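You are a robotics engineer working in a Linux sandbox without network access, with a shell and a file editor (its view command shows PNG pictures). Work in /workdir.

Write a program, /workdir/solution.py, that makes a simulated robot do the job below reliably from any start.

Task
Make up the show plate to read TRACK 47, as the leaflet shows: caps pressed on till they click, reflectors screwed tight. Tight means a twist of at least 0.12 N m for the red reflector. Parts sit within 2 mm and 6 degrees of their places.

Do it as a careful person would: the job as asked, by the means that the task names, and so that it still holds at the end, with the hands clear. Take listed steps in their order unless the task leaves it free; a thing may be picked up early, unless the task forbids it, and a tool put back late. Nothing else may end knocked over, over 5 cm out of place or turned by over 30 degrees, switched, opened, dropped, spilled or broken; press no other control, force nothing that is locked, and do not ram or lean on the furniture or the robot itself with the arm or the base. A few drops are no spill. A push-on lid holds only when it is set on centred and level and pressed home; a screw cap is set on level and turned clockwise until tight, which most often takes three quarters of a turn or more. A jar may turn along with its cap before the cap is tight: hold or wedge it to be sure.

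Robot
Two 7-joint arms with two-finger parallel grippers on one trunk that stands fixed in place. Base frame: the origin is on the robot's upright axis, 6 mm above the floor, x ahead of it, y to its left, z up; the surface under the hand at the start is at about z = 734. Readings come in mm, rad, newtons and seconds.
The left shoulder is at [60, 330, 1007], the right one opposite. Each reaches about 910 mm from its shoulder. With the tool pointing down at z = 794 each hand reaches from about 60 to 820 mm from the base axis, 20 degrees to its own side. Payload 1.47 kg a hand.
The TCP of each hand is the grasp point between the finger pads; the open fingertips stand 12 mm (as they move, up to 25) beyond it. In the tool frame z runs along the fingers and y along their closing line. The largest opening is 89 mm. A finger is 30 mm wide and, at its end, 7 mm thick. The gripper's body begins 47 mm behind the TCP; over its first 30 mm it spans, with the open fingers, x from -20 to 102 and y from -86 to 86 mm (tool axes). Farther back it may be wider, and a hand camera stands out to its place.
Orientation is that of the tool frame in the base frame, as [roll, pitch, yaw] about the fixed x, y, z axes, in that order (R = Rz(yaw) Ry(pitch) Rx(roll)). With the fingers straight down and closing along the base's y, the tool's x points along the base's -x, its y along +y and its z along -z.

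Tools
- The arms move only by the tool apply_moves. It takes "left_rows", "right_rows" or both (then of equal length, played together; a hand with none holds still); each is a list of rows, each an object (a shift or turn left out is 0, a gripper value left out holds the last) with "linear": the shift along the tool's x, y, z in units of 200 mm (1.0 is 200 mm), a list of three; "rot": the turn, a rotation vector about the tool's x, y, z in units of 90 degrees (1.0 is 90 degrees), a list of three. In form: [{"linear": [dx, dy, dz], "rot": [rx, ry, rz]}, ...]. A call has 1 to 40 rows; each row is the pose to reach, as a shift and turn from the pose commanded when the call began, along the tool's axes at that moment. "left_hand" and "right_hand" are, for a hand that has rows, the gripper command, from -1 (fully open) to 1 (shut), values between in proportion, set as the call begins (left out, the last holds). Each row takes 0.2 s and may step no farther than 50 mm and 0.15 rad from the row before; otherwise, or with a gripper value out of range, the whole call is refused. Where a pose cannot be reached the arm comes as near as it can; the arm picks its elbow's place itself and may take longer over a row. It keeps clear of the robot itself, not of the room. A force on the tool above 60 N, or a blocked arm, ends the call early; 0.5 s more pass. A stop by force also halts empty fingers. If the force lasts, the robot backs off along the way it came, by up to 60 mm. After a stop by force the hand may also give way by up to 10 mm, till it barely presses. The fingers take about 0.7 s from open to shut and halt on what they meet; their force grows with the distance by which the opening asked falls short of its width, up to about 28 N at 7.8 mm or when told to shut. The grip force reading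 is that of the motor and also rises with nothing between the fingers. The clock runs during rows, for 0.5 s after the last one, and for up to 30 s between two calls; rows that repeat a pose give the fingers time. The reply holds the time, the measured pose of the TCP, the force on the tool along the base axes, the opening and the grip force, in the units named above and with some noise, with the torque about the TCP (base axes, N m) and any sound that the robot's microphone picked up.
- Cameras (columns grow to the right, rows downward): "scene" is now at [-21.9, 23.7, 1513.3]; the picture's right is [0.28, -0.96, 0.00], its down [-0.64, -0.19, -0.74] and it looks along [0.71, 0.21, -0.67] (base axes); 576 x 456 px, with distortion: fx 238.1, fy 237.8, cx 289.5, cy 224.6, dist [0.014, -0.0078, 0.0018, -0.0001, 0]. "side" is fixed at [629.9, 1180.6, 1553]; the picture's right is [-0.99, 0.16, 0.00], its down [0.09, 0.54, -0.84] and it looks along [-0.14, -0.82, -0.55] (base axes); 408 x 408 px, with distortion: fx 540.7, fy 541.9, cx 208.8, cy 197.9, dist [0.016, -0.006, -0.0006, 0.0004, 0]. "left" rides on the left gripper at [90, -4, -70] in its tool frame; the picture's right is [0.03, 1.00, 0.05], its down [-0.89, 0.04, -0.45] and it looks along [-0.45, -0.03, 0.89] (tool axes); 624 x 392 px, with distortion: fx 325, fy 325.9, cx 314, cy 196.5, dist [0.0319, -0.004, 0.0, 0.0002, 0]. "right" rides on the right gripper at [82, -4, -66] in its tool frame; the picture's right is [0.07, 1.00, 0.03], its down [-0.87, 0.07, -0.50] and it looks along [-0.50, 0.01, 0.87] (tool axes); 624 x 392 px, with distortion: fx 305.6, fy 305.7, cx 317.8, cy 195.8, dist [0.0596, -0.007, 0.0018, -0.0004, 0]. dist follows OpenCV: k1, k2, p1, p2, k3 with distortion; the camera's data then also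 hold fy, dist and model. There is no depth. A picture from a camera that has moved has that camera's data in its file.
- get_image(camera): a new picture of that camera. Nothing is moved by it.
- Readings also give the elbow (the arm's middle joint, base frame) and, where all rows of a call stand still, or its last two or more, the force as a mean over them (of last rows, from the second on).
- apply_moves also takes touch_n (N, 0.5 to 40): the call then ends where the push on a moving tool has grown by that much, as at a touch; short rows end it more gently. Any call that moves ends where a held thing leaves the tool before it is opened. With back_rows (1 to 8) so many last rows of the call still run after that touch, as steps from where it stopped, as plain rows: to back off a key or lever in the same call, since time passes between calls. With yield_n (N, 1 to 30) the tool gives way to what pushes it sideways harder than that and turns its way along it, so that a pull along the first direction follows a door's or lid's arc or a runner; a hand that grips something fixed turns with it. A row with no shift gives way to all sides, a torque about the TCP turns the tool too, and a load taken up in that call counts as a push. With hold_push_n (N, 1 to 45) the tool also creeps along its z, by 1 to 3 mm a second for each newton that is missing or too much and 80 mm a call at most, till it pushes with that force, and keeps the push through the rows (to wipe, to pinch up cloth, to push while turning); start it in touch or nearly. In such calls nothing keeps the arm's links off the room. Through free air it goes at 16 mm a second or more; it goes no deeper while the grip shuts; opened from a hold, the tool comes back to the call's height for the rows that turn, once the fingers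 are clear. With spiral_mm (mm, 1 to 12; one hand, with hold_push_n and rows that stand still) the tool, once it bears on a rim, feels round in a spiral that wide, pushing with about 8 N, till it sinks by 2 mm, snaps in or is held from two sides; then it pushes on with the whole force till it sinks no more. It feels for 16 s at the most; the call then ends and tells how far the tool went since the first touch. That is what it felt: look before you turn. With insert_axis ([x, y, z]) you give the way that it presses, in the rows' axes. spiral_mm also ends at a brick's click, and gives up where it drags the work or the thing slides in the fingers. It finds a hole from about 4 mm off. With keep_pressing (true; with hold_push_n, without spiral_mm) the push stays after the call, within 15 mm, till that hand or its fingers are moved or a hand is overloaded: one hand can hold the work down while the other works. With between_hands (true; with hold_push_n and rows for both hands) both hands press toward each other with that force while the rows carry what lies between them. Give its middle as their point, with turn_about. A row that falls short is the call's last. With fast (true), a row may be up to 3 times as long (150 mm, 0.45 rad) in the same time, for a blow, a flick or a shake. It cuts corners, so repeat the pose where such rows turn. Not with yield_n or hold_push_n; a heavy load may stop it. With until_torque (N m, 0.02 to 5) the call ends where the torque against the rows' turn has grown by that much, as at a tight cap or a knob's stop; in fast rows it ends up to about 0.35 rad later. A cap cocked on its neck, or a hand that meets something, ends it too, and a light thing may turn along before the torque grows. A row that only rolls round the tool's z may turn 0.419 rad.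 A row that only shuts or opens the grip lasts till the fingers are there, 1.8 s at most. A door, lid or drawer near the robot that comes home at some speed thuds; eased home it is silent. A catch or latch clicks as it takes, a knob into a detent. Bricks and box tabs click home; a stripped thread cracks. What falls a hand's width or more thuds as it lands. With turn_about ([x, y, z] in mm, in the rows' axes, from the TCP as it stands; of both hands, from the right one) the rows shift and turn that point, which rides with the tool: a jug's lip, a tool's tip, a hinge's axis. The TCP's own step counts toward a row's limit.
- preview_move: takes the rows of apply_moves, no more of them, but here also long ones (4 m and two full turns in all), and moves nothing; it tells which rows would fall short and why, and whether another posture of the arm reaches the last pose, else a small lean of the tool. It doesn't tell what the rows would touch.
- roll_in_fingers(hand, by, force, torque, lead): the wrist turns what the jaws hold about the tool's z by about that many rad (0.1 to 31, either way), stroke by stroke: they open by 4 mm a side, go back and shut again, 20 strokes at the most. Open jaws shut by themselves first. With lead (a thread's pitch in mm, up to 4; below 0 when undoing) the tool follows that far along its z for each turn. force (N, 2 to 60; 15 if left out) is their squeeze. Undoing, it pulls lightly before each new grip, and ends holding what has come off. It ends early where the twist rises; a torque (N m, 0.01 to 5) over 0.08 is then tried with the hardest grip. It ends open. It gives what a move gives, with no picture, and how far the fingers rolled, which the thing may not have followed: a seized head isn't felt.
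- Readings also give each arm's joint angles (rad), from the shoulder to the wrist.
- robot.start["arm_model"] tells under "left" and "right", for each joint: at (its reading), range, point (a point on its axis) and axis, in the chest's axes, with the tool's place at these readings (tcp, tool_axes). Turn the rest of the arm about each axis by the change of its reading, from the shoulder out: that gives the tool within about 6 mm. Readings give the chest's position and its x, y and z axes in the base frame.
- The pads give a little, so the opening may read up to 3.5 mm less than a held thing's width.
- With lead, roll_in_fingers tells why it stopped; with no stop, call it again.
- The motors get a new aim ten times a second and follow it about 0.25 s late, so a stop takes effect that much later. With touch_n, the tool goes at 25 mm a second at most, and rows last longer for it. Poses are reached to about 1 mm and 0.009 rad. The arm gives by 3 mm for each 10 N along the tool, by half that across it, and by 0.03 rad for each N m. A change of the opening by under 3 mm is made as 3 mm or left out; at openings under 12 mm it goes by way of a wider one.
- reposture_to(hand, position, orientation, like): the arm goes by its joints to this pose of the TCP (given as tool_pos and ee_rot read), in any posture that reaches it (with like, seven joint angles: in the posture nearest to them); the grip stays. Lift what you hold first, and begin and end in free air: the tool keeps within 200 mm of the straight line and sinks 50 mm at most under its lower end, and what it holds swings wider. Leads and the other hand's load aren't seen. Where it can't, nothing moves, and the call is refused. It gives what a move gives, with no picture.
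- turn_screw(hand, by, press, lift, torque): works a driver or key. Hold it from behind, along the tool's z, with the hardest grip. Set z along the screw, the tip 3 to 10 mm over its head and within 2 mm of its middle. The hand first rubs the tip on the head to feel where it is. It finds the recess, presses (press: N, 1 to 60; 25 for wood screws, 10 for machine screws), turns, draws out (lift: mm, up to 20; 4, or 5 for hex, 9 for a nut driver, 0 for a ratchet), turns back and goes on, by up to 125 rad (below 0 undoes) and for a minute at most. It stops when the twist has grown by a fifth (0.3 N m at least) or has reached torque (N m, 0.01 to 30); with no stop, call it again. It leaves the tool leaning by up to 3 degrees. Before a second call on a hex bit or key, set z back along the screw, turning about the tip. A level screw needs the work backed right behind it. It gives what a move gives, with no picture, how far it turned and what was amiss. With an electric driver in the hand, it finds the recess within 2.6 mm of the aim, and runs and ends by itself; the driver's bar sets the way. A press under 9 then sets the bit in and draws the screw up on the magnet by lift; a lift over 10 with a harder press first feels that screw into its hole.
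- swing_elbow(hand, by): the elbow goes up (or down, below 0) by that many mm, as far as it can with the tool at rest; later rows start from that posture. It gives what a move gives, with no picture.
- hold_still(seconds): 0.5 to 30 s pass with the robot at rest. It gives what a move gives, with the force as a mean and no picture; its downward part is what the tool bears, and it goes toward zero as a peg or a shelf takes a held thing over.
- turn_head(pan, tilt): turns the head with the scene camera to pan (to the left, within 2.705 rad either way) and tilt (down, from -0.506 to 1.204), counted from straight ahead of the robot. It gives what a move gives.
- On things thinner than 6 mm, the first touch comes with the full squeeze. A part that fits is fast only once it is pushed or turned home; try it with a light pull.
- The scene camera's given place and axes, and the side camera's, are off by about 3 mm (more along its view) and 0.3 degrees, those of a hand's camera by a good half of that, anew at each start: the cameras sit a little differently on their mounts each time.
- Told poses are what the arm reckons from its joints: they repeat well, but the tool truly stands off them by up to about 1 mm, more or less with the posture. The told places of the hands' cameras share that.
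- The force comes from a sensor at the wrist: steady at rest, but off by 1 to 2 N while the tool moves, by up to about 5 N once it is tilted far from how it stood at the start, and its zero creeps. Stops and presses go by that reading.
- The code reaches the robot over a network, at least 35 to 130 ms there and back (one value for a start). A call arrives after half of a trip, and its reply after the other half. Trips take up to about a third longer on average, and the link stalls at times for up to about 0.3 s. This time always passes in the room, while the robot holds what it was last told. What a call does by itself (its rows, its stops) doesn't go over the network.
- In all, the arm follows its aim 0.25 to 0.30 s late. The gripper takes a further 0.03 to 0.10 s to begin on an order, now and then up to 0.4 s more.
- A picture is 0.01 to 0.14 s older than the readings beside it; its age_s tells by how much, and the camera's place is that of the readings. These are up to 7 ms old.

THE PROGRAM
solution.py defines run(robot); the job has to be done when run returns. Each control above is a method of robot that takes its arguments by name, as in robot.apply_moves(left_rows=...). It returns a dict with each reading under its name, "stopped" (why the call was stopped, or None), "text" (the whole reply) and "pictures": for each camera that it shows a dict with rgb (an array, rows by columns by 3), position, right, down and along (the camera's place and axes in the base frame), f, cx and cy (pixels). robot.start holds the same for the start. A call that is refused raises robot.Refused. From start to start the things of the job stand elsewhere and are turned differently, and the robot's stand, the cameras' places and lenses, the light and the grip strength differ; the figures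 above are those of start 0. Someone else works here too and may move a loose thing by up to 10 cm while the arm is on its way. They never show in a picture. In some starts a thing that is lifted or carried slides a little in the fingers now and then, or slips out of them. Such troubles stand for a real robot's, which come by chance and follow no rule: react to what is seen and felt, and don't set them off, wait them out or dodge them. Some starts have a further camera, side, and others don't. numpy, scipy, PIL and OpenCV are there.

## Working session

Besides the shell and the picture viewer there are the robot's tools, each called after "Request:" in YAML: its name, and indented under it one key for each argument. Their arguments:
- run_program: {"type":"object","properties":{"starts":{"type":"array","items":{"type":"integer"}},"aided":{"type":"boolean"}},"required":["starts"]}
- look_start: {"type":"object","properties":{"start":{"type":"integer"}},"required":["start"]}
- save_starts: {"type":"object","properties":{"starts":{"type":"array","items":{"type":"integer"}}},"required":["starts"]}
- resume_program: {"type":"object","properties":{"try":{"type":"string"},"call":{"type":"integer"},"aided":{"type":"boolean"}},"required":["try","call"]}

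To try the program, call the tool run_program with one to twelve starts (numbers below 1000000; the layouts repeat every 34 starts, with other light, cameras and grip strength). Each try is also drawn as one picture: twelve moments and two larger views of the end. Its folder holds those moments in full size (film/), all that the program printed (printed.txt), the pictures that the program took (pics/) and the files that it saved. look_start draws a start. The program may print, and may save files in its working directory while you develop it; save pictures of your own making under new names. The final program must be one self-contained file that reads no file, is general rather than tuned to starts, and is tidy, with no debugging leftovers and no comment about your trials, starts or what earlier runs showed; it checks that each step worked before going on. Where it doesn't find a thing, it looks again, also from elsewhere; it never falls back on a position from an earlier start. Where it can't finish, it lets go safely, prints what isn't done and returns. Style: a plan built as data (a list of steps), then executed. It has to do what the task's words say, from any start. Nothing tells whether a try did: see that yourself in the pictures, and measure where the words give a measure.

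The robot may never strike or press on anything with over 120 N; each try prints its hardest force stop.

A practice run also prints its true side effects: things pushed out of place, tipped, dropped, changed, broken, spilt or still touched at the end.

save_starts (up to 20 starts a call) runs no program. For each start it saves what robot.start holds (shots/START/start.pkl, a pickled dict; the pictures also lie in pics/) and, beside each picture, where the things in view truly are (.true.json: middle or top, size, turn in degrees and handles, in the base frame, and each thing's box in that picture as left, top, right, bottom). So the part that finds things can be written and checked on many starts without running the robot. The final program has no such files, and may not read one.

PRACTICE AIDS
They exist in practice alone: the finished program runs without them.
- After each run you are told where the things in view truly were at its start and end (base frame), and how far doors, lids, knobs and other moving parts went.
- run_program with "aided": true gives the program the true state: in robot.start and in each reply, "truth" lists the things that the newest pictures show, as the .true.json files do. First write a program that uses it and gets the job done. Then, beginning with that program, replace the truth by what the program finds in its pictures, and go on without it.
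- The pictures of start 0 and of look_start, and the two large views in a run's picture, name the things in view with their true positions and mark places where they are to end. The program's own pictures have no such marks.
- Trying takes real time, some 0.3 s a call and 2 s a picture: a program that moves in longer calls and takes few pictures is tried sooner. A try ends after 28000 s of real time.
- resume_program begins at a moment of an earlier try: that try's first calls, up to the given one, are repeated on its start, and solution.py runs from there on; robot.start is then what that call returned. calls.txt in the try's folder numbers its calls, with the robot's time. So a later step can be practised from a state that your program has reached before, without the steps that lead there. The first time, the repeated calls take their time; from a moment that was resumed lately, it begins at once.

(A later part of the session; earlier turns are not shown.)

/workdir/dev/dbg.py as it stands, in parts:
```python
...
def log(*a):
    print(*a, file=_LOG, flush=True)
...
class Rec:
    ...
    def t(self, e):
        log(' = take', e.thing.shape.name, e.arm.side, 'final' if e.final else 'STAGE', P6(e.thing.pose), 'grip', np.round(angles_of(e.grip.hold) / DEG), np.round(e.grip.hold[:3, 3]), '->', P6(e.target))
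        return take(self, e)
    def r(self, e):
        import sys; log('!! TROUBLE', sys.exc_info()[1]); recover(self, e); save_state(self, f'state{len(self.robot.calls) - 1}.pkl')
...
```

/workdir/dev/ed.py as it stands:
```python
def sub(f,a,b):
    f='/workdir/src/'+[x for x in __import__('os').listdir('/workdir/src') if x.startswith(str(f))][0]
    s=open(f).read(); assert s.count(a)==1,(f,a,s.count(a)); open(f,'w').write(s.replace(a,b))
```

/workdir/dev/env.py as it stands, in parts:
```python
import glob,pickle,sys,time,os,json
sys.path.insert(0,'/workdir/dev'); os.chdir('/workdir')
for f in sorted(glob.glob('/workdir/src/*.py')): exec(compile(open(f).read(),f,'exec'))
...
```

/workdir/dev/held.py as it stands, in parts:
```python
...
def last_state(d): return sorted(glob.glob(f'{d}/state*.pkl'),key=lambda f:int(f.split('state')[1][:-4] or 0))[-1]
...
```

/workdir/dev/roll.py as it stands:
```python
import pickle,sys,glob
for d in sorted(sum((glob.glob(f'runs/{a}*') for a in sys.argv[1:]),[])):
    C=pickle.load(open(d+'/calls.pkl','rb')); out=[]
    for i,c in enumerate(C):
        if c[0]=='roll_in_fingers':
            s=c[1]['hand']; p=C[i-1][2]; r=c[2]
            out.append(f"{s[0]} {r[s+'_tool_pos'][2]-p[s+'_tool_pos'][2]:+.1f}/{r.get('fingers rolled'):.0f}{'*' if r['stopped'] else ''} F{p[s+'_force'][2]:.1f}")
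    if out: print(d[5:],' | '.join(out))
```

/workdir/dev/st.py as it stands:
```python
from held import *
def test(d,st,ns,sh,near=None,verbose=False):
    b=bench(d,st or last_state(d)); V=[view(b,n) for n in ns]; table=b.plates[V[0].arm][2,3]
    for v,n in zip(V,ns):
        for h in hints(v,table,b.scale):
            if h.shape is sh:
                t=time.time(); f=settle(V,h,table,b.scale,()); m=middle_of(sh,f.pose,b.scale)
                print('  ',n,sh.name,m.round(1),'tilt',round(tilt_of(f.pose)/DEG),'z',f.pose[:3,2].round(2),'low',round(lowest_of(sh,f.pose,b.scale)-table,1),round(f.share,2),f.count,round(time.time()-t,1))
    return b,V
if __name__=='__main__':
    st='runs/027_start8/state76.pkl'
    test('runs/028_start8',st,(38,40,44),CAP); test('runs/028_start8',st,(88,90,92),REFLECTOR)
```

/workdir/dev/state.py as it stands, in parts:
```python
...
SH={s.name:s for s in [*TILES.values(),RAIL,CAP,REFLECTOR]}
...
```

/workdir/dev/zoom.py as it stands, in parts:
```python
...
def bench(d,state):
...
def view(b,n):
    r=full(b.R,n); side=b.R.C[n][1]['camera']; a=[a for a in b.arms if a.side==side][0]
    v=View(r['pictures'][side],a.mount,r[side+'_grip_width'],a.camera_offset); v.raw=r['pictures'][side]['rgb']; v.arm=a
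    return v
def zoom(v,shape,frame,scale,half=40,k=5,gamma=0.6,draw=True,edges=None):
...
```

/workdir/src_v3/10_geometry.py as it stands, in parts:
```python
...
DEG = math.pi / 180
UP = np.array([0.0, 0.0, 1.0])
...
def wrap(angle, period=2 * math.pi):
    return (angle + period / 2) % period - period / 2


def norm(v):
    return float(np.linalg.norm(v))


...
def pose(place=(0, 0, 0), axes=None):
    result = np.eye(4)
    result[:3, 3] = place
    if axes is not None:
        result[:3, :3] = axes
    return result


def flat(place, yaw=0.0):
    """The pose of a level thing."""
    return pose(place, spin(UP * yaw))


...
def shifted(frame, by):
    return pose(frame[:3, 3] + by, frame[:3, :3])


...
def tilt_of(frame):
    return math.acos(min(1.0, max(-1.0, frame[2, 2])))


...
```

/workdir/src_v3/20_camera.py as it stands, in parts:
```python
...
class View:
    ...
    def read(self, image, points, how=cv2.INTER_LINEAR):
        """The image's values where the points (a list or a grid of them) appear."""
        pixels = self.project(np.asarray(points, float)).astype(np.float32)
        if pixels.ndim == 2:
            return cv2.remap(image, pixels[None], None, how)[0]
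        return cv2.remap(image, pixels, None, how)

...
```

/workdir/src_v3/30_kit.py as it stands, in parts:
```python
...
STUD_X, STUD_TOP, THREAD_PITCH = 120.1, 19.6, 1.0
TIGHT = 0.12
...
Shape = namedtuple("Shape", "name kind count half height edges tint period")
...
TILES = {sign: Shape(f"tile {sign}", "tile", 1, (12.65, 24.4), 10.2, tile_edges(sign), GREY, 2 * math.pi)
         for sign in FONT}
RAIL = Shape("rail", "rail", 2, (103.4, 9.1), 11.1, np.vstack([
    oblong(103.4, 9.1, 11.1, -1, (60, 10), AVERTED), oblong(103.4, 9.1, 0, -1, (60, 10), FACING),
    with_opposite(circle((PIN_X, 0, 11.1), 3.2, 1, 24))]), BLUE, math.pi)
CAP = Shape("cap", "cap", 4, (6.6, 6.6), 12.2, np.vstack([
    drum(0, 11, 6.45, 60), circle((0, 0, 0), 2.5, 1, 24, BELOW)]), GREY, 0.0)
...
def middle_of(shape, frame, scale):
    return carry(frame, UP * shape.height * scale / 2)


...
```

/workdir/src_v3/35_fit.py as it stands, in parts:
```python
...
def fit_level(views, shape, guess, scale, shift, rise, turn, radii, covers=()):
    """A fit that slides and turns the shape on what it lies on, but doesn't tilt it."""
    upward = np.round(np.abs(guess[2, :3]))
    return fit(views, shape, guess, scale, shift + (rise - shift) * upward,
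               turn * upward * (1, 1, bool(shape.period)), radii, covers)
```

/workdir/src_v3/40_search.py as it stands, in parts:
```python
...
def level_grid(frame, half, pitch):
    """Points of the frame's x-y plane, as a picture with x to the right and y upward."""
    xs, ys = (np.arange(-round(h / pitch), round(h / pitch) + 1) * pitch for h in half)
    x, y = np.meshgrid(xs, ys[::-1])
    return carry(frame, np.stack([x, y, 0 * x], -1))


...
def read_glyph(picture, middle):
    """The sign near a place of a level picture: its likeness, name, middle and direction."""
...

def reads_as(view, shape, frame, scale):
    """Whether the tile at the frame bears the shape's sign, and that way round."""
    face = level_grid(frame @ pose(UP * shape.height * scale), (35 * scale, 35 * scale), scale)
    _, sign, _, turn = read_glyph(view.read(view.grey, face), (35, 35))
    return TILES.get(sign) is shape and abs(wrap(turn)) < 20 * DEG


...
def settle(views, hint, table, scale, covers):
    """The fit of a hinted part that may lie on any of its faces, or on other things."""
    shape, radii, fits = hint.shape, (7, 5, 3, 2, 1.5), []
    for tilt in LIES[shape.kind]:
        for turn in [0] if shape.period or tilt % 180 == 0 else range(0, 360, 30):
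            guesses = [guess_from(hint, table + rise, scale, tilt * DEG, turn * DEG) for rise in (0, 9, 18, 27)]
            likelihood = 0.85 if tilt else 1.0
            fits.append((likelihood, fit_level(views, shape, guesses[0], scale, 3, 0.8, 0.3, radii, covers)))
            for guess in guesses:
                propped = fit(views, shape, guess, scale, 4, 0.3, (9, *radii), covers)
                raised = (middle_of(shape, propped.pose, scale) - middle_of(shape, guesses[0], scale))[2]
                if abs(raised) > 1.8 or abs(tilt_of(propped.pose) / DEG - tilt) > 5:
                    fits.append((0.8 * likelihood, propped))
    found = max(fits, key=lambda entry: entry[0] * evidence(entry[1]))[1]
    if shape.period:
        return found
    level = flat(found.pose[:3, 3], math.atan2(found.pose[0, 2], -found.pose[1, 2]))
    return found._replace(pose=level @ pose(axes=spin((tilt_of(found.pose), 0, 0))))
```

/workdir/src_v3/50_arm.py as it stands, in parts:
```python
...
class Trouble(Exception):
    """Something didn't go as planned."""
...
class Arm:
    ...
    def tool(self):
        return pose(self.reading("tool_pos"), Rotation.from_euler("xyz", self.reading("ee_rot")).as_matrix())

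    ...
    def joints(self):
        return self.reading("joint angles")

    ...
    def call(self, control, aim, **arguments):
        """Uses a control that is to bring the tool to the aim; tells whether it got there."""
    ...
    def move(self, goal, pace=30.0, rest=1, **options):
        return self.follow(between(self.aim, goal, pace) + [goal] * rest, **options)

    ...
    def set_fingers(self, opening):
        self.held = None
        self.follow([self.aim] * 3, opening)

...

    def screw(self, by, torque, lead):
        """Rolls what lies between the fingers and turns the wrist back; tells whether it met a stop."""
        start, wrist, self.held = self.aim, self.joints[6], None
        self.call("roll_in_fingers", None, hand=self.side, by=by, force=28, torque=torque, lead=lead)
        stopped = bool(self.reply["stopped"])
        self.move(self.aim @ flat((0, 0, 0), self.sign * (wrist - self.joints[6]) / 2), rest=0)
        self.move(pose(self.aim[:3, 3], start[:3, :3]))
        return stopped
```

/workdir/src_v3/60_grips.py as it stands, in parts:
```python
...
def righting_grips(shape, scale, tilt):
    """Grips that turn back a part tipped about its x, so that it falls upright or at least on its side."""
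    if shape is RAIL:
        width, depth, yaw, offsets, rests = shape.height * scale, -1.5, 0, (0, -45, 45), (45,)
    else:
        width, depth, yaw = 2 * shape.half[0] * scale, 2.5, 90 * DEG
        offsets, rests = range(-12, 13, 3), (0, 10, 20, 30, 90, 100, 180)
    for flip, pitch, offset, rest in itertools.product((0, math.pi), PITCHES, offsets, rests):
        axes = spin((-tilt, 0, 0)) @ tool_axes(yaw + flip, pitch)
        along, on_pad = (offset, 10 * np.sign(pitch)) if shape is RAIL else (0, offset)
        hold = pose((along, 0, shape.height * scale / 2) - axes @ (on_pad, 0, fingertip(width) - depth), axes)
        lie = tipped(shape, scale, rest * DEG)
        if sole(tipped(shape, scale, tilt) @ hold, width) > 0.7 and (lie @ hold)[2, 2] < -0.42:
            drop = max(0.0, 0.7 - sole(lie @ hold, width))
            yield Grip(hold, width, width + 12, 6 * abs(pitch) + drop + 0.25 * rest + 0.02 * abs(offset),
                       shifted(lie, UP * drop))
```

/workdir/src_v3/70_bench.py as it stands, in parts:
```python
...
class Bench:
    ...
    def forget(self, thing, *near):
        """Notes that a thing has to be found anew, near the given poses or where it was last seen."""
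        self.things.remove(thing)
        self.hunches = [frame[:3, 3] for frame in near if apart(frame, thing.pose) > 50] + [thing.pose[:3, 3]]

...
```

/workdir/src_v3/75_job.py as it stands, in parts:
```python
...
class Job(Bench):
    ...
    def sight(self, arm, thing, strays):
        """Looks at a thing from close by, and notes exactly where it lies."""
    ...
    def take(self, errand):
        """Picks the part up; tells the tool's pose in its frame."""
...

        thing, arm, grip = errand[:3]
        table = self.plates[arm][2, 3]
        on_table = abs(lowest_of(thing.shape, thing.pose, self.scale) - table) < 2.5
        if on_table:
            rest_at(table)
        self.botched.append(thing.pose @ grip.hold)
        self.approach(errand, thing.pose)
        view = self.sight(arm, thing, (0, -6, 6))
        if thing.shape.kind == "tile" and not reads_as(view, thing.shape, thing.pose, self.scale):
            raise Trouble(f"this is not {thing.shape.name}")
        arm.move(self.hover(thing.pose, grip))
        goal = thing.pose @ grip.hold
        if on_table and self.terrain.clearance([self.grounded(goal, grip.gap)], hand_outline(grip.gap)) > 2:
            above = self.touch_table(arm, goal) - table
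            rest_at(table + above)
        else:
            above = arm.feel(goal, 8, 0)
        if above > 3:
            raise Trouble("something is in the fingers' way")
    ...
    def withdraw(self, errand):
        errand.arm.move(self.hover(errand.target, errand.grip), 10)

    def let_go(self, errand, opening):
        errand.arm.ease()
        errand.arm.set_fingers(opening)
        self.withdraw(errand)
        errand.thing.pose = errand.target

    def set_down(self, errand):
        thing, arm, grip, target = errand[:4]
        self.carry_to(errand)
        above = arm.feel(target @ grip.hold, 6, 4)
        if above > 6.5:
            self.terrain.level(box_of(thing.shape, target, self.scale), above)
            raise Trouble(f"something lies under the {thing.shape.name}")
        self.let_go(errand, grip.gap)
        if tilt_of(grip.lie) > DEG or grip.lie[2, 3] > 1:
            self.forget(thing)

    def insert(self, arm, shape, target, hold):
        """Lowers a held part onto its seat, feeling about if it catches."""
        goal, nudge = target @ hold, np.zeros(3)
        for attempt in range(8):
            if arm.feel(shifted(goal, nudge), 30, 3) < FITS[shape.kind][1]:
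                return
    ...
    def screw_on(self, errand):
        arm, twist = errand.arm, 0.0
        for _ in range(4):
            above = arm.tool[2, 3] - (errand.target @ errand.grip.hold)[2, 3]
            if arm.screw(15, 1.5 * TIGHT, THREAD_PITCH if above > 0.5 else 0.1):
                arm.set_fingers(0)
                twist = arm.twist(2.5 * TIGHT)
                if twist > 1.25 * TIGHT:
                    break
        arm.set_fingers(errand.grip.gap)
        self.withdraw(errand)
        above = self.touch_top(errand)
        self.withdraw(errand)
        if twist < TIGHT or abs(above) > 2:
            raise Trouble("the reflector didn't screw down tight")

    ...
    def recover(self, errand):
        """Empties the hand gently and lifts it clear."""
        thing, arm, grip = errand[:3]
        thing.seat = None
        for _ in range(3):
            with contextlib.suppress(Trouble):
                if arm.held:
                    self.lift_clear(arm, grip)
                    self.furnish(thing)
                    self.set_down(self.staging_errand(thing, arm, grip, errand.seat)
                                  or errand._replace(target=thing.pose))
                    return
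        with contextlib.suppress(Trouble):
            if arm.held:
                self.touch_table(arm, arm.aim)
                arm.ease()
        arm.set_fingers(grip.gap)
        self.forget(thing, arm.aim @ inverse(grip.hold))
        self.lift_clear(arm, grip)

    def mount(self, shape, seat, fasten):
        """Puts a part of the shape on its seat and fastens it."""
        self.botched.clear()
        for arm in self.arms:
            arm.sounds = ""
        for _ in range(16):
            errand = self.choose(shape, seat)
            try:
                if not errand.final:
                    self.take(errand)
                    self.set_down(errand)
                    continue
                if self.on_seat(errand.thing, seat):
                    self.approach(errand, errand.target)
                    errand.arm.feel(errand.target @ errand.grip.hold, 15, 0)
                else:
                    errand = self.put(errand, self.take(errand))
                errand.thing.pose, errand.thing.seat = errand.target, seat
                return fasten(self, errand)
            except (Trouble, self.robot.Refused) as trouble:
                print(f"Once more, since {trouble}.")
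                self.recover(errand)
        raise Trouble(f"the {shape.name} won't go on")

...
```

```bash
cd /workdir && cat > /tmp/e.py <<'E'
import sys; sys.path.insert(0,'/workdir/dev')
from ed import *
sub(60,'''        width, depth, yaw, offsets, rests = shape.height * scale, -1.5, 0, (0, -45, 45), (45,)
''','''        width, depth, yaw, tilt = shape.height * scale, -1.5, 0, 90 * DEG
        offsets, rests = (0, -45, 45, -85, 85), (45,)
''')
sub(40,'''                if abs(raised) > 1.8 or abs(tilt_of(propped.pose) / DEG - tilt) > 5:
''','''                if abs(raised) + np.abs(propped.pose - guess)[2, :3] @ (*shape.half, shape.height / 2) > 2.6:
''')
sub(50,'''    def screw(self, by, torque, lead):
        """Rolls what lies between the fingers and turns the wrist back; tells whether it met a stop."""
        start, wrist, self.held = self.aim, self.joints[6], None
        self.call("roll_in_fingers", None, hand=self.side, by=by, force=28, torque=torque, lead=lead)
        stopped = bool(self.reply["stopped"])
        self.move(self.aim @ flat((0, 0, 0), self.sign * (wrist - self.joints[6]) / 2), rest=0)
        self.move(pose(self.aim[:3, 3], start[:3, :3]))
        return stopped''','''    def screw(self, turns, torque, lead, lowest, opening):
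        """Screws down what lies between the fingers and opens them around it; tells whether it met a stop."""
        start, wrist, self.held = self.aim, self.joints[6], None
        height = max(lowest, self.tool[2, 3] - turns * lead)
        self.call("roll_in_fingers", None, hand=self.side, by=2 * math.pi * turns, force=28, torque=torque,
                  lead=max(0.1, (self.tool[2, 3] - height) / turns))
        stopped = bool(self.reply["stopped"])
        self.set_fingers(opening)
        self.move(self.aim @ flat((0, 0, 0), self.sign * (wrist - self.joints[6]) / 2), rest=0)
        self.move(pose((*self.aim[:2, 3], height), start[:3, :3]))
        return stopped''')
sub(75,'''        arm, twist = errand.arm, 0.0
        for _ in range(4):
            above = arm.tool[2, 3] - (errand.target @ errand.grip.hold)[2, 3]
            if arm.screw(15, 1.5 * TIGHT, THREAD_PITCH if above > 0.5 else 0.1):
''','''        arm, grip, twist = errand.arm, errand.grip, 0.0
        for _ in range(6):
            if arm.screw(1.6, 1.5 * TIGHT, THREAD_PITCH, (errand.target @ grip.hold)[2, 3], grip.gap):
''')
sub(75,'''        arm.set_fingers(errand.grip.gap)
        self.withdraw(errand)
        above =''','''        arm.set_fingers(grip.gap)
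        self.withdraw(errand)
        above =''')
E
python3 /tmp/e.py; cat dev/D; for s in 10 11 24 27; do echo "- $s"; W=100 dev/E 034_start$s | grep -B3 TROUBLE | grep 'TROUBLE\|insert\|take'; done;  sed -n '/== rail (0, 31/,/== inspect rail/p' runs/034_start10/log.txt | grep 'take\|held_pose\|TROUBLE\|true\|insert' | sed 's/  */ /g' | cut -c1-140
```

```text
#!/usr/bin/env python3
# D runs: each trouble (slip / moved) with the call before it and the first truth after it
import sys,re,pickle,numpy as np
last=""
for d in sys.argv[1:]:
    L=open(f'/workdir/runs/{d}/log.txt').read().split('\n'); C=pickle.load(open(f'/workdir/runs/{d}/calls.pkl','rb'))
    for i,l in enumerate(L):
        m=re.match(r'   #(\d+)',l)
        if m: n=int(m.group(1)); last=l if 'pic' not in l else last
        if l.startswith(' = take'): tk=re.match(r' = take (.*) (l|r)\w+ (\w)\w+ \[(.*?)\].* grip \[(.*?)\]',l)
        if l.startswith('!!') and 'seat' not in l:
            nm=tk[1].lower(); key={'tile 4':'four','tile 7':'seven'}.get(nm,f' {nm[-1]} tile' if 'tile' in nm else nm); p=np.array(eval(re.search(r'(\[[-\d., ]+\]) F',last)[1]))
            T=[t for c in C[n:n+14] if not isinstance(c[2],str) and c[0]=='get_image' for t in c[2].get('truth') or [] if key in t['name'] and 'centre' in t]
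            t=min(T[::-1],key=lambda t:np.linalg.norm(t['centre'][:2]-p[:2])) if T else None
            print(d[4:],f'#{n}',tk[1],tk[2]+tk[3],'/'.join(tk[5].replace('.','').split()),l[11:][-22:],'| from',np.round(np.float64(tk[4].split())).astype(int),'hand',p.round().astype(int),'| lies',t and (t['centre'],t['yaw'],t['tilt']))
- 10
!! TROUBLE the rail has slid in the fingers
 gap[insert] rail 16.91
 gap[insert] rail 17.01
 gap[insert] rail 16.71
!! TROUBLE the rail has slid in the fingers
 gap[insert] rail 16.51
 gap[insert] rail 16.21
 gap[insert] rail 16.41
!! TROUBLE the rail doesn't go into its seat
!! TROUBLE the part slipped from the right hand
- 11
!! TROUBLE the part slipped from the right hand
 gap[take] tile 0.33
!! TROUBLE the tile 7 has slid in the fingers
!! TROUBLE the reflector didn't screw down tight
- 24
!! TROUBLE the tile T has slid in the fingers
!! TROUBLE the tile 7 has slid in the fingers
- 27
!! TROUBLE the part slipped from the left hand
!! TROUBLE the part slipped from the left hand
!! TROUBLE the part slipped from the left hand
 = take rail right final [ 688.6 -418.8 745.97] [ 0. 0. -108.6] grip [ 0. -0. 0.] [ 0. 0. 30.] -> [ 650.86 -101.82 755.05] [ -0.1 0. -88.1]
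 true clamp rail [690.0, -419.0, 750.0] yaw 71.0 tilt 0 in tool [ 0.7 1.6 67.7]
 true clamp rail [690.0, -419.0, 750.0] yaw 71.0 tilt 0 in tool [-0.2 -0.1 19.7]
 true clamp rail [742.0, -103.0, 750.0] yaw -103.0 tilt 0 in tool [-4.7 91.5 67.4]
 true clamp rail [651.0, -102.0, 793.0] yaw 92.0 tilt 0 in tool [-0.6 0.5 24.7]
 fit[held_pose] rail share 0.75/111 d [ 0.09 0.03 -0.33] [0. 0. 0.] at [ 650.6 -101.6 787.4] s0.9995 
 true clamp rail [742.0, -103.0, 750.0] yaw -103.0 tilt 0 in tool [-4.2 91.2 60.3]
 true clamp rail [651.0, -102.0, 786.0] yaw 92.0 tilt 0 in tool [-0.1 0.2 24.6]
 fit[held_pose] rail share 0.78/111 d [ 0.94 0.04 -0.49] [0. 0. 0.] at [ 650.7 -103.2 779.6] s0.9995 
 gap[insert] rail -0.16
 true clamp rail [742.0, -103.0, 750.0] yaw -103.0 tilt 0 in tool [-5.4 91.6 68.5]
 true clamp rail [651.0, -102.0, 760.0] yaw 92.0 tilt 0 in tool [-1.2 0.7 58.8]
 = take rail right STAGE [ 740.87 -102.35 745.95] [ 0. 0. -103.4] grip [ 0. -8. 0.] [ 3. 0. 28.] -> [ 524.38 -105.91 745.48] [ -0.1 0. -88.1
 true clamp rail [737.0, -168.0, 750.0] yaw -103.0 tilt 0 in tool [-64.3 11.2 57.5]
 true clamp rail [651.0, -102.0, 760.0] yaw 92.0 tilt 0 in tool [-19.1 -87.8 53.9]
 true clamp rail [737.0, -168.0, 750.0] yaw -103.0 tilt 0 in tool [-59.5 0.1 13.8]
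 true clamp rail [651.0, -102.0, 760.0] yaw 92.0 tilt 0 in tool [-14.3 -98.8 10. ]
 = take rail right final [ 524.38 -105.91 745.48] [ -0.1 0. -88.1] grip [ 0. -0. 0.] [ 0. 0. 30.] -> [ 587.73 -103.86 755.11] [ -0.1 0. -88.
 true clamp rail [526.0, -166.0, 750.0] yaw -88.0 tilt 0 in tool [-59.8 -0.5 67.7]
 true clamp rail [526.0, -166.0, 750.0] yaw -88.0 tilt 0 in tool [-53.8 0.5 19.8]
 true clamp rail [590.0, -157.0, 793.0] yaw -88.0 tilt 0 in tool [-53.3 0.3 24.3]
 true clamp rail [651.0, -102.0, 760.0] yaw 92.0 tilt 0 in tool [-0.4 62.9 57.7]
 fit[held_pose] rail share 0.30/104 d [ 1.62 0.11 -0.13] [ 0. 0. -0.1] at [ 587.7 -105.2 787.9] s0.9995 
 true clamp rail [589.0, -156.0, 785.0] yaw -88.0 tilt 0 in tool [-53.4 -0. 25.4]
 true clamp rail [651.0, -102.0, 760.0] yaw 92.0 tilt 0 in tool [-1.4 63.6 50.7]
 fit[held_pose] rail share 0.39/102 d [ 1.89 -0.09 -0.33] [0. 0. 0.1] at [ 587. -105.8 780.2] s0.9995 
!! TROUBLE the rail has slid in the fingers
 = take rail right final [ 524.38 -105.91 745.48] [ -0.1 0. -88.1] grip [ 0. -0. 0.] [ 0. 0. 30.] -> [ 587.73 -103.86 755.11] [ -0.1 0. -88.
 true clamp rail [526.0, -159.0, 750.0] yaw -88.0 tilt 0 in tool [-53.4 -0.1 67.2]
 true clamp rail [526.0, -159.0, 750.0] yaw -88.0 tilt 0 in tool [-47.2 -0.4 19.7]
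 true clamp rail [589.0, -151.0, 793.0] yaw -88.0 tilt 0 in tool [-47.3 -0.1 24.2]
 true clamp rail [651.0, -102.0, 760.0] yaw 92.0 tilt 0 in tool [-0.4 63.6 57.3]
 fit[held_pose] rail share 0.36/104 d [ 1.58 0.05 -0.29] [0. 0. 0.1] at [ 587.3 -105.2 787.5] s0.9995 
 true clamp rail [589.0, -149.0, 786.0] yaw -88.0 tilt 0 in tool [-46.8 0.1 24.3]
 true clamp rail [651.0, -102.0, 760.0] yaw 92.0 tilt 0 in tool [-1.8 63.5 50.4]
 fit[held_pose] rail share 0.41/106 d [ 0. -0.07 -0.32] [0. 0. 0.1] at [ 587.2 -103.8 780.3] s0.9995 
 gap[insert] rail 17.41
 true clamp rail [589.0, -149.0, 781.0] yaw -88.0 tilt 0 in tool [-46.9 0.8 24.1]
 true clamp rail [651.0, -102.0, 760.0] yaw 92.0 tilt 0 in tool [-1.9 64.2 45.1]
 fit[held_pose] rail share 0.38/107 d [-0. -0.02 -0.29] [ 0. 0. -0.] at [ 586.9 -103.8 774.9] s0.9995 
 gap[insert] rail 17.21
 true clamp rail [589.0, -150.0, 780.0] yaw -88.0 tilt 0 in tool [-47.1 0.2 24.5]
 true clamp rail [651.0, -102.0, 760.0] yaw 92.0 tilt 0 in tool [-1. 63.7 44.4]
 fit[held_pose] rail share 0.40/107 d [ 0. 0. -0.33] [ 0. 0. -0.] at [ 587.2 -104.1 774.1] s0.9995 
 gap[insert] rail 17.11
 true clamp rail [588.0, -149.0, 781.0] yaw -88.0 tilt 0 in tool [-46.8 -0.1 24. ]
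 true clamp rail [651.0, -102.0, 760.0] yaw 92.0 tilt 0 in tool [-1.7 64.3 44.9]
 fit[held_pose] rail share 0.40/107 d [ 0. 0.02 -0.28] [-0. 0. -0.1] at [ 586.3 -103.7 774.5] s0.9995 
 gap[insert] rail 16.91
 true clamp rail [589.0, -150.0, 780.0] yaw -88.0 tilt 0 in tool [-46.6 0.9 24.4]
 true clamp rail [651.0, -102.0, 760.0] yaw 92.0 tilt 0 in tool [-0.6 64.3 44.4]
 fit[held_pose] rail share 0.39/104 d [ 1.78 -0.06 -0.22] [ 0. 0. -0.] at [ 586.7 -106.8 774.1] s0.9995 
 gap[insert] rail 17.01
 true clamp rail [590.0, -149.0, 781.0] yaw -88.0 tilt 0 in tool [-46.8 0.7 23.9]
 true clamp rail [651.0, -102.0, 760.0] yaw 92.0 tilt 0 in tool [-1.7 63.1 44.8]
 fit[held_pose] rail share 0.36/107 d [-0. -0.02 -0.26] [ 0. 0. -0.1] at [ 587.6 -103.5 774.4] s0.9995 
 gap[insert] rail 16.71
 true clamp rail [588.0, -150.0, 780.0] yaw -88.0 tilt 1 in tool [-47.4 0.6 24. ]
 true clamp rail [651.0, -102.0, 760.0] yaw 92.0 tilt 0 in tool [-1.4 65.1 44. ]
 fit[held_pose] rail share 0.42/102 d [ 2.16 -0.04 -0.22] [-0. 0. -0.1] at [ 585.9 -106.1 773.5] s0.9995 
!! TROUBLE the rail has slid in the fingers
 = take rail right final [ 524.38 -105.91 745.48] [ -0.1 0. -88.1] grip [ 0. -0. 0.] [ 0. 0. 30.] -> [ 587.73 -103.86 755.11] [ -0.1 0. -88.
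 true clamp rail [526.0, -153.0, 750.0] yaw -88.0 tilt 0 in tool [-47.2 0.4 68. ]
 true clamp rail [526.0, -153.0, 750.0] yaw -88.0 tilt 0 in tool [-41.1 0.2 19.4]
 true clamp rail [590.0, -145.0, 793.0] yaw -88.0 tilt 0 in tool [-41.1 0.4 24.6]
 true clamp rail [651.0, -102.0, 760.0] yaw 92.0 tilt 0 in tool [-0.2 62.8 57.6]
 fit[held_pose] rail share 0.44/108 d [ 1.65 0.06 -0.37] [0. 0. 0.2] at [ 588. -105.2 787.3] s0.9995 
 true clamp rail [589.0, -144.0, 786.0] yaw -88.0 tilt 0 in tool [-41.3 0.2 24.7]
 true clamp rail [651.0, -102.0, 760.0] yaw 92.0 tilt 0 in tool [-1.3 63.5 50.7]
 fit[held_pose] rail share 0.43/111 d [-0. -0.04 -0.39] [-0. 0. -0.] at [ 587.6 -103.9 780. ] s0.9995 
 gap[insert] rail 16.91
 true clamp rail [589.0, -144.0, 780.0] yaw -88.0 tilt 0 in tool [-41.5 -0. 25.1]
 true clamp rail [651.0, -102.0, 760.0] yaw 92.0 tilt 0 in tool [-1.5 63.3 45.1]
 fit[held_pose] rail share 0.44/112 d [-0. -0. -0.25] [-0. 0. -0.] at [ 587.2 -103.8 773.5] s0.9995 
 gap[insert] rail 16.31
 true clamp rail [589.0, -143.0, 780.0] yaw -88.0 tilt 0 in tool [-40.4 0.2 24. ]
 true clamp rail [651.0, -102.0, 760.0] yaw 92.0 tilt 0 in tool [-1.4 63.5 44. ]
 fit[held_pose] rail share 0.43/112 d [ 0. 0.01 -0.29] [-0. 0. -0.1] at [ 587.2 -103.6 773. ] s0.9995 
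 gap[insert] rail 16.41
 true clamp rail [588.0, -143.0, 780.0] yaw -88.0 tilt 0 in tool [-40.8 0. 24.5]
 true clamp rail [651.0, -102.0, 760.0] yaw 92.0 tilt 0 in tool [-1.8 64.2 44.5]
 fit[held_pose] rail share 0.43/112 d [ 0. 0.03 -0.29] [-0. 0. -0.1] at [ 586.6 -103.4 773.6] s0.9995 
 gap[insert] rail 16.21
 true clamp rail [589.0, -144.0, 780.0] yaw -88.0 tilt 0 in tool [-40.7 0.7 24.6]
 true clamp rail [651.0, -102.0, 760.0] yaw 92.0 tilt 0 in tool [-0.7 64. 44.6]
 fit[held_pose] rail share 0.43/112 d [ 0. 0.01 -0.24] [-0. 0. -0.1] at [ 587. -104.5 773.5] s0.9995 
 gap[insert] rail 16.31
 true clamp rail [589.0, -143.0, 780.0] yaw -88.0 tilt 0 in tool [-40.6 0.1 23.8]
 true clamp rail [651.0, -102.0, 760.0] yaw 92.0 tilt 0 in tool [-1.6 63.4 43.8]
 fit[held_pose] rail share 0.42/112 d [-0. -0. -0.2] [-0. 0. -0.1] at [ 587.4 -103.5 772.7] s0.9995 
 gap[insert] rail 16.51
 true clamp rail [588.0, -144.0, 781.0] yaw -88.0 tilt 0 in tool [-41.3 0.7 23.6]
 true clamp rail [651.0, -102.0, 760.0] yaw 92.0 tilt 0 in tool [-1.3 65. 44.6]
 fit[held_pose] rail share 0.43/113 d [ 0. 0.01 -0.24] [-0. 0. -0.1] at [ 586. -103.8 773.8] s0.9995 
 gap[insert] rail 16.21
 true clamp rail [590.0, -144.0, 780.0] yaw -88.0 tilt 0 in tool [-40.6 0.4 24.1]
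 true clamp rail [651.0, -102.0, 760.0] yaw 92.0 tilt 0 in tool [-0.6 62.7 44.1]
 fit[held_pose] rail share 0.41/114 d [ 0. 0.04 -0.35] [-0. 0. -0.1] at [ 587.8 -104.6 773.1] s0.9995 
 gap[insert] rail 16.41
 true clamp rail [588.0, -143.0, 780.0] yaw -88.0 tilt 0 in tool [-41.5 -0.1 24.3]
 true clamp rail [651.0, -102.0, 760.0] yaw 92.0 tilt 0 in tool [-2.5 64.2 44.3]
 fit[held_pose] rail share 0.45/112 d [ 0. 0. -0.21] [-0. 0. -0.1] at [ 586.3 -102.8 773.3] s0.9995 
!! TROUBLE the rail doesn't go into its seat
 true clamp rail [404.0, -91.0, 750.0] yaw -88.0 tilt 0 in tool [ -6.7 -23.9 146.6]
 true clamp rail [404.0, -91.0, 750.0] yaw -88.0 tilt 0 in tool [ 0.2 32.6 145.9]
 true clamp rail [404.0, -91.0, 750.0] yaw -88.0 tilt 0 in tool [ 57.3 25.1 145.9]
 = take rail right final [403.74 -91.65 745.43] [ 0. -0. -88.1] grip [ 0. -0. 0.] [ 0. 0. 30.] -> [ 587.73 -103.86 755.11] [ -0.1 0. -88.1]
 true clamp rail [404.0, -91.0, 750.0] yaw -88.0 tilt 0 in tool [ 0.7 0. 66.9]
 true clamp rail [404.0, -91.0, 750.0] yaw -88.0 tilt 0 in tool [-0.5 0.3 19.6]
 true clamp rail [588.0, -104.0, 793.0] yaw -88.0 tilt 0 in tool [-0.4 0.3 24.4]
 true clamp rail [651.0, -102.0, 760.0] yaw 92.0 tilt 0 in tool [-0.3 63.4 57.3]
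 fit[held_pose] rail share 0.72/108 d [ 0.86 0.03 -0.82] [-0. 0. 0.] at [ 587.4 -104.7 786.7] s0.9995 
 true clamp rail [587.0, -103.0, 787.0] yaw -88.0 tilt 0 in tool [ 0. 0. 24.2]
 true clamp rail [651.0, -102.0, 760.0] yaw 92.0 tilt 0 in tool [-0.9 64.1 51.1]
 fit[held_pose] rail share 0.76/108 d [ 0.07 0.01 -0.15] [ 0. 0. -0.] at [ 586.9 -103.6 780.3] s0.9995 
 gap[insert] rail 0.26
 true clamp rail [588.0, -103.0, 760.0] yaw -88.0 tilt 0 in tool [-0.4 0.4 58.6]
 true clamp rail [651.0, -101.0, 760.0] yaw 92.0 tilt 0 in tool [-0.4 63.4 58.5]
```

```bash
cd /workdir && cat > dev/t10.py <<'E'
from st import *
M=RAIL._replace(edges=RAIL.edges[np.abs(RAIL.edges[:, 4]) > 0.3])
for d in sorted(glob.glob('runs/033_*')+glob.glob('runs/034_*')):
    b=bench(d,last_state(d)); n=None; out=[]
    for l in open(d+'/log.txt'):
        m=re.match(r' = take (rail) \w+ \w+ \[(.*?)\] \[(.*?)\] grip (.*?\])',l)
        if l.startswith(' = take'): cur=m; first=True
        m=re.match(r'   #(\d+) pic',l)
        if m: n=int(m.group(1))
        if (l.startswith('  sight') or 'fit[sight]' in l) and cur and first:
            first=False; sh=SH[cur.group(1)]; v=view(b,n)
            F=pose(np.array(cur.group(2).split(),float),Rotation.from_euler('xyz',np.array(cur.group(3).split(),float)*DEG).as_matrix())
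            f=max((fit_level([v],sh,shifted(F,(x,y,0)),b.scale,2,.15,.05,(7,5,3,2,1.5)) for x in (0,-6,6) for y in (0,-6,6)),key=lambda r:r.share)
            g=fit_level([v],M,f.pose,b.scale,1,.1,.001,(2,1.5))
            tr=min([norm(np.array(t['centre'][:2])-middle_of(RAIL,f.pose,b.scale)[:2]) for t in b.R.C[n][2]['truth'] if 'rail' in t['name'] and 'centre' in t] or [99])
            out.append(f"{f.share:.2f} {g.share:.2f}/{g.count}"+(f" OFF{tr:.0f}" if tr>2.5 else ''))
    if out: print(d[5:],' | '.join(out))
E
python3 dev/t10.py
```

```text
033_start1 0.91 0.70/46 | 0.53 0.50/46 | 0.97 0.87/46
033_start12 0.93 1.00/37 | 0.61 0.79/28 | 0.88 0.78/36 | 0.81 0.67/36 | 0.81 0.75/36
033_start17 0.89 0.64/28 | 0.91 0.76/46 | 0.58 0.75/28 | 0.94 0.75/36 | 0.62 0.50/18 | 0.78 0.38/56 OFF8 | 0.93 0.75/36
033_start4 0.78 0.96/28 OFF3 | 0.78 0.97/35 OFF3 | 0.82 0.76/37
033_start6 0.59 0.80/46 | 0.81 0.61/46 | 0.45 0.25/28 OFF9 | 0.83 0.60/42
034_start1 0.98 0.89/46 | 0.59 0.82/28 | 0.94 0.80/46
034_start10 0.87 0.61/46 | 0.41 0.00/46 OFF60 | 0.51 0.00/46 OFF54 | 0.53 0.00/46 OFF47 | 0.56 0.00/46 OFF41 | 0.90 0.78/46
034_start11 0.92 0.61/18 | 0.55 0.64/28 | 0.84 0.50/18
034_start24 0.93 0.80/46 | 0.93 0.80/46
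034_start27 0.95 0.80/46 | 0.94 0.83/46
034_start3 0.87 0.79/39 | 0.80 0.46/37 | 0.89 0.70/46 | 0.93 0.83/46
034_start5 0.99 1.00/28 | 0.94 0.96/28 | 0.98 1.00/28 | 0.82 0.44/36
034_start7 0.93 1.00/28 | 0.81 0.52/56 OFF3 | 0.98 1.00/28
```

```bash
cd /workdir && cat > /tmp/e.py <<'E'
import sys; sys.path.insert(0,'/workdir/dev')
from ed import *
sub(30,'''CAP = Shape("cap"''','''RAIL_ENDS = RAIL._replace(edges=RAIL.edges[np.abs(RAIL.edges[:, 4]) > 0.3])
CAP = Shape("cap"''')
sub(40,'''def reads_as(view, shape, frame, scale):
    """Whether the tile at the frame bears the shape's sign, and that way round."""
    face = level_grid(frame @ pose(UP * shape.height * scale), (35 * scale, 35 * scale), scale)
    _, sign, _, turn = read_glyph(view.read(view.grey, face), (35, 35))
    return TILES.get(sign) is shape and abs(wrap(turn)) < 20 * DEG
''','''def marks_agree(view, shape, frame, scale):
    """Whether a rail's ends and holes, or a tile's sign, are just as they would be at the frame."""
    if shape is RAIL:
        return fit_level([view], RAIL_ENDS, frame, scale, 1, 0.1, 0.001, (2, 1.5)).share > 0.2
    if shape.kind == "tile":
        face = level_grid(frame @ pose(UP * shape.height * scale), (35 * scale, 35 * scale), scale)
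        _, sign, _, turn = read_glyph(view.read(view.grey, face), (35, 35))
        return TILES.get(sign) is shape and abs(wrap(turn)) < 20 * DEG
    return True
''')
sub(75,'''        view = self.sight(arm, thing, (0, -6, 6))
        if thing.shape.kind == "tile" and not reads_as(view, thing.shape, thing.pose, self.scale):
            raise Trouble(f"this is not {thing.shape.name}")
''','''        view = self.sight(arm, thing, (0, -6, 6))
        if not marks_agree(view, thing.shape, thing.pose, self.scale):
            raise Trouble(f"the {thing.shape.name} isn't where it was thought to be")
''')
sub(75,'''        self.let_go(errand, grip.gap)
        if tilt_of(grip.lie) > DEG or grip.lie[2, 3] > 1:
            self.forget(thing)
''','''        self.let_go(errand, grip.gap)

    def fetch(self, errand):
        """Moves a part to a handier place; one that has to fall into its lie is then looked for anew."""
        self.take(errand)
        self.set_down(errand)
        if tilt_of(errand.grip.lie) > DEG or errand.grip.lie[2, 3] > 1:
            self.forget(errand.thing)
''')
sub(75,'''                    self.take(errand)
                    self.set_down(errand)
                    continue''','''                    self.fetch(errand)
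                    continue''')
sub(75,'''                                  or errand._replace(target=thing.pose))
                    return
''','''                                  or errand._replace(target=thing.pose))
                    return self.forget(thing)
''')
sub(75,'''"""Empties the hand gently and lifts it clear."""''','''"""Empties the hand gently and lifts it clear; the part is then looked for anew."""''')
E
python3 /tmp/e.py; cat dev/R; ls runs/034_start3/*.pkl
```

```text
#!/bin/bash
# R run state_call first_step [n_steps] [python]: build a resume program; prints the try's own call number
cat > /workdir/dev/main_x.py <<P
def _resume(job):
    load_state(job, '/workdir/runs/$1/state$2.pkl')
    $5
PLAN[:] = [Step('resume', _resume, ())] + PLAN[$3:$3 + ${4:-99}]
P
cd /workdir; dev/build.sh dev/state.py dev/dbg.py dev/main_x.py
runs/034_start3/calls.pkl
runs/034_start3/state122.pkl
runs/034_start3/state137.pkl
runs/034_start3/state166.pkl
runs/034_start3/state208.pkl
runs/034_start3/state231.pkl
runs/034_start3/state254.pkl
runs/034_start3/state282.pkl
runs/034_start3/state289.pkl
runs/034_start3/state309.pkl
runs/034_start3/state322.pkl
runs/034_start3/state347.pkl
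runs/034_start3/state374.pkl
runs/034_start3/state76.pkl
runs/034_start3/state99.pkl
```

```bash
cd /workdir && dev/R 034_start3 374 10; sed -n '373,377p' runs/034_start3/calls.txt | cut -c1-100; grep '#37[3-6] ' runs/034_start3/log.txt | cut -c1-100
```

```text
1799 solution.py
373 653.9 s apply_moves
374 655.1 s apply_moves
375 656.2 s reposture_to
376 664.3 s apply_moves
377 664.3 s get_image
   #373 653.9 apply l 3 {'left_hand': 0.4} [530.3, 51.3, 806.2] F[0.5, 0.0, 0.4] Tz-0.01 w26.8 q3=20
   #374 655.1 apply l 3  [529.2, 51.2, 820.9] F[-0.1, 0.2, 0.3] Tz-0.01 w26.8 q3=209.1 
   #375 656.2 repos l 0  [529.6, 50.7, 821.4] F[0.2, -0.1, 0.7] Tz-0.01 w26.8 q3=216.0 
   #376 664.3 apply l 37  [548.9, 26.1, 887.1] F[0.2, 0.2, 0.4] Tz-0.01 w26.8 q3=266.9 
```

Request:
resume_program:
  try: "034_start3"
  call: 374
  aided: true

```text
start 3: the program ran to its end; ended at 1370 s after 336 calls; force stops 0; side effects: none; picture: runs/035_start3/film.png
truly, at the start (base frame, mm): letter t tile middle [633.0, 237.0, 742.0], turned -117.0 degrees; letter r tile middle [443.0, -53.0, 742.0], turned 119.0 degrees; letter a tile middle [408.0, 347.0, 742.0], turned -45.0 degrees; letter c tile middle [791.0, 250.0, 742.0], turned 137.0 degrees; letter k tile middle [436.0, 244.0, 742.0], turned 106.0 degrees; figure four tile middle [555.0, 353.0, 742.0], turned -108.0 degrees; figure seven tile middle [736.0, 318.0, 742.0], turned 44.0 degrees; clamp rail middle [670.0, -35.0, 742.0], turned -77.0 degrees; clamp rail middle [730.0, 23.0, 742.0], turned -81.0 degrees; black push cap middle [442.0, -143.0, 743.0], turned 93.0 degrees; black push cap middle [736.0, -134.0, 743.0], turned 67.0 degrees; black push cap middle [709.0, -48.0, 743.0],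 turned 123.0 degrees; black push cap middle [582.0, -363.0, 743.0], turned 162.0 degrees; red reflector middle [609.0, -258.0, 746.0], turned -35.0 degrees; red reflector middle [525.0, -268.0, 746.0], turned 12.0 degrees; show plate back middle [575.0, -29.0, 753.0], turned -87.0 degrees
truly, at the end (base frame, mm): letter t tile middle [571.0, 62.0, 749.0], turned -87.0 degrees; letter r tile middle [572.0, 33.0, 749.0], turned -87.0 degrees; letter a tile middle [573.0, 4.0, 749.0], turned -87.0 degrees; letter c tile middle [575.0, -25.0, 749.0], turned -87.0 degrees; letter k tile middle [576.0, -54.0, 749.0], turned -87.0 degrees; figure four tile middle [578.0, -93.0, 749.0], turned -87.0 degrees; figure seven tile middle [580.0, -121.0, 749.0], turned -87.0 degrees; clamp rail middle [607.0, -29.0, 752.0], turned -87.0 degrees; clamp rail middle [543.0, -31.0, 752.0], turned -87.0 degrees; black push cap middle [603.0, 52.0, 764.0], turned 96.0 degrees; black push cap middle [547.0, -111.0, 764.0], turned 25.0 degrees; black push cap middle [611.0, -108.0, 764.0], turned 125.0 degrees; black push cap middle [540.0, 49.0, 764.0], turned -151.0 degrees; red reflector middle [569.0, 93.0, 761.0], turned 68.0 degrees; red reflector middle [581.0, -152.0, 761.0], turned -154.0 degrees; figure one tile middle [529.0, 283.0, 742.0], turned -39.0 degrees
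Once more, since the rail isn't where it was thought to be.
Once more, since the rail isn't where it was thought to be.
Once more, since the rail isn't where it was thought to be.
Done: the plate reads TRACK 47.
```

```bash
cd /workdir && W=150 dev/E 035_start3 | sed -n '1,/== inspect/p' | sed 's/ -> .*//'; python3 dev/roll.py 035; dev/T 035_start3 rail | cut -c1-300
```

```text
== rail (0, -31.6, 9.7) call 2
 >look_about [536. 5. 779.]
 settle rail [590.62 22.1 765.82] [101.5 -0.4 -85.2] low 16.9 share 0.53/320
 = found [('rail', '[590.62 22.1 765.82] [101.5 -0.4 -85.2]')]
 = take rail left STAGE [590.62 22.1 765.82] [101.5 -0.4 -85.2] grip [0. -0. -90.] [45. 26. 6.]
 sight9 rail 0.80 [-5.98 -0.06 -0.23] [-0. 0.1 -0.] at [590.4 28.1 765.8]
!! TROUBLE the rail isn't where it was thought to be
 >look_about [590. 28. 766.]
 settle rail [591.6 10.35 765.32] [99.9 -0.6 -85.2] low 16.3 share 0.80/309
 = found [('rail', '[591.49 10.91 765.11] [99.4 -0.7 -85.2]')]
 = take rail left STAGE [591.49 10.91 765.11] [99.4 -0.7 -85.2] grip [0. -0. -90.] [45. 26. 6.]
 sight9 rail 0.47 [-5.98 0.01 -0.12] [0. 0. -0.] at [591.1 16.9 765.1]
!! TROUBLE the rail isn't where it was thought to be
 >look_about [591. 17. 765.]
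 settle rail [591.57 10.81 765.05] [100. -0.5 -85.2] low 16.2 share 0.81/310
 = found [('rail', '[591.46 11.79 764.87] [99.8 -0.6 -85.2]')]
 = take rail left STAGE [591.46 11.79 764.87] [99.8 -0.6 -85.2] grip [180. -0. 90.] [45. 26. 6.]
 sight9 rail 0.70 [-6.17 -0.04 0.19] [-0. 0.1 0.] at [590.8 17.9 764.7]
 gap[take] rail 0.30
 sight1 rail 0.60 [0.55 -0.02 -0.09] [0. -0. 0.] at [590.9 17.4 764.7]
 gap[set_down] rail -0.54
 >look_about [418. 24. 744.]
 settle rail [416.1 19.04 735.83] [0. 0. -86.4] low -1.0 share 0.65/426
 = found [('rail', '[422.89 19.82 751.6] [99. -0. -86.4]')]
 = take rail left STAGE [422.89 19.82 751.6] [99. -0. -86.4] grip [0. -0. -90.] [0. 26. 6.]
 sight9 rail 0.46 [-5.99 -0.06 -1.34] [-0. -0.1 -0.] at [423.8 25.9 751.8]
!! TROUBLE the rail isn't where it was thought to be
 >look_about [424. 26. 752.]
 settle rail [416.22 19.03 735.91] [0. 0. -86.4] low -0.9 share 0.67/436
 = found [('rail', '[416.22 19.03 735.91] [0. 0. -86.4]')]
 = take rail left final [416.22 19.03 735.91] [0. 0. -86.4] grip [180. -0. 0.] [0. 0. 30.]
 sight9 rail 0.87 [0.21 0.04 -0.19] [0. 0. -0.] at [416.3 18.8 736.6]
 gap[touch_table] rail 0.05
 sight1 rail 0.50 [-0.22 -0.04 -0.09] [0. 0. -0.2] at [416.2 19. 736.7]
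 gap[insert] rail 0.11
 fit[lies_right] rail share 0.84/166 d [0.71 0.19 -0.94] [-0.1 0.5 -0.3] at [542.3 -31.5 745.7] s1.0198 
== inspect rail call 84
035_start3 l -1.0/10 F4.5 | l -0.3/10 F0.7 | l +0.0/2* F1.1 | r -2.6/10 F2.1 | r -1.6/10 F0.0 | r +0.0/2* F0.0
#1 (607, -28, 752) 0; #1 (587, 12, 765) 104; #48 (416, 19, 742) 0; #75 (542, -30, 785) 0; #77 (542, -33, 779) 0; #84 (543, -31, 752) 0; #131 (607, -27, 752) 0; 
```

```bash
cd /workdir && cat > dev/t10.py <<'E'
from st import *
d='runs/035_start3'; b=bench(d,last_state(d))
ns=[n for n in b.R.files if 46<=n<=53]; print(ns)
F=flat((416.2,19,736.8),-86.4*DEG); ims=[]
for n in ns[:3]:
    v=view(b,n); f=fit_level([v],RAIL,F,b.scale,2,.1,.05,(5,3,2,1.5)); print(round(f.share,2),f.pose[:3,3],v.eye)
    ims.append(zoom(v,RAIL,F,b.scale,half=45,k=4,gamma=0.8))
cv2.imwrite('dev/m1.png',np.hstack(ims))
E
python3 dev/t10.py
```

```text
[48, 50, 52]
0.65 [415.76  18.39 736.8 ] [371.22 -24.47 950.48]
0.66 [416.59  18.57 736.8 ] [464.96 -22.16 950.98]
0.65 [416.32  19.3  736.78] [464.95  70.94 950.98]
```

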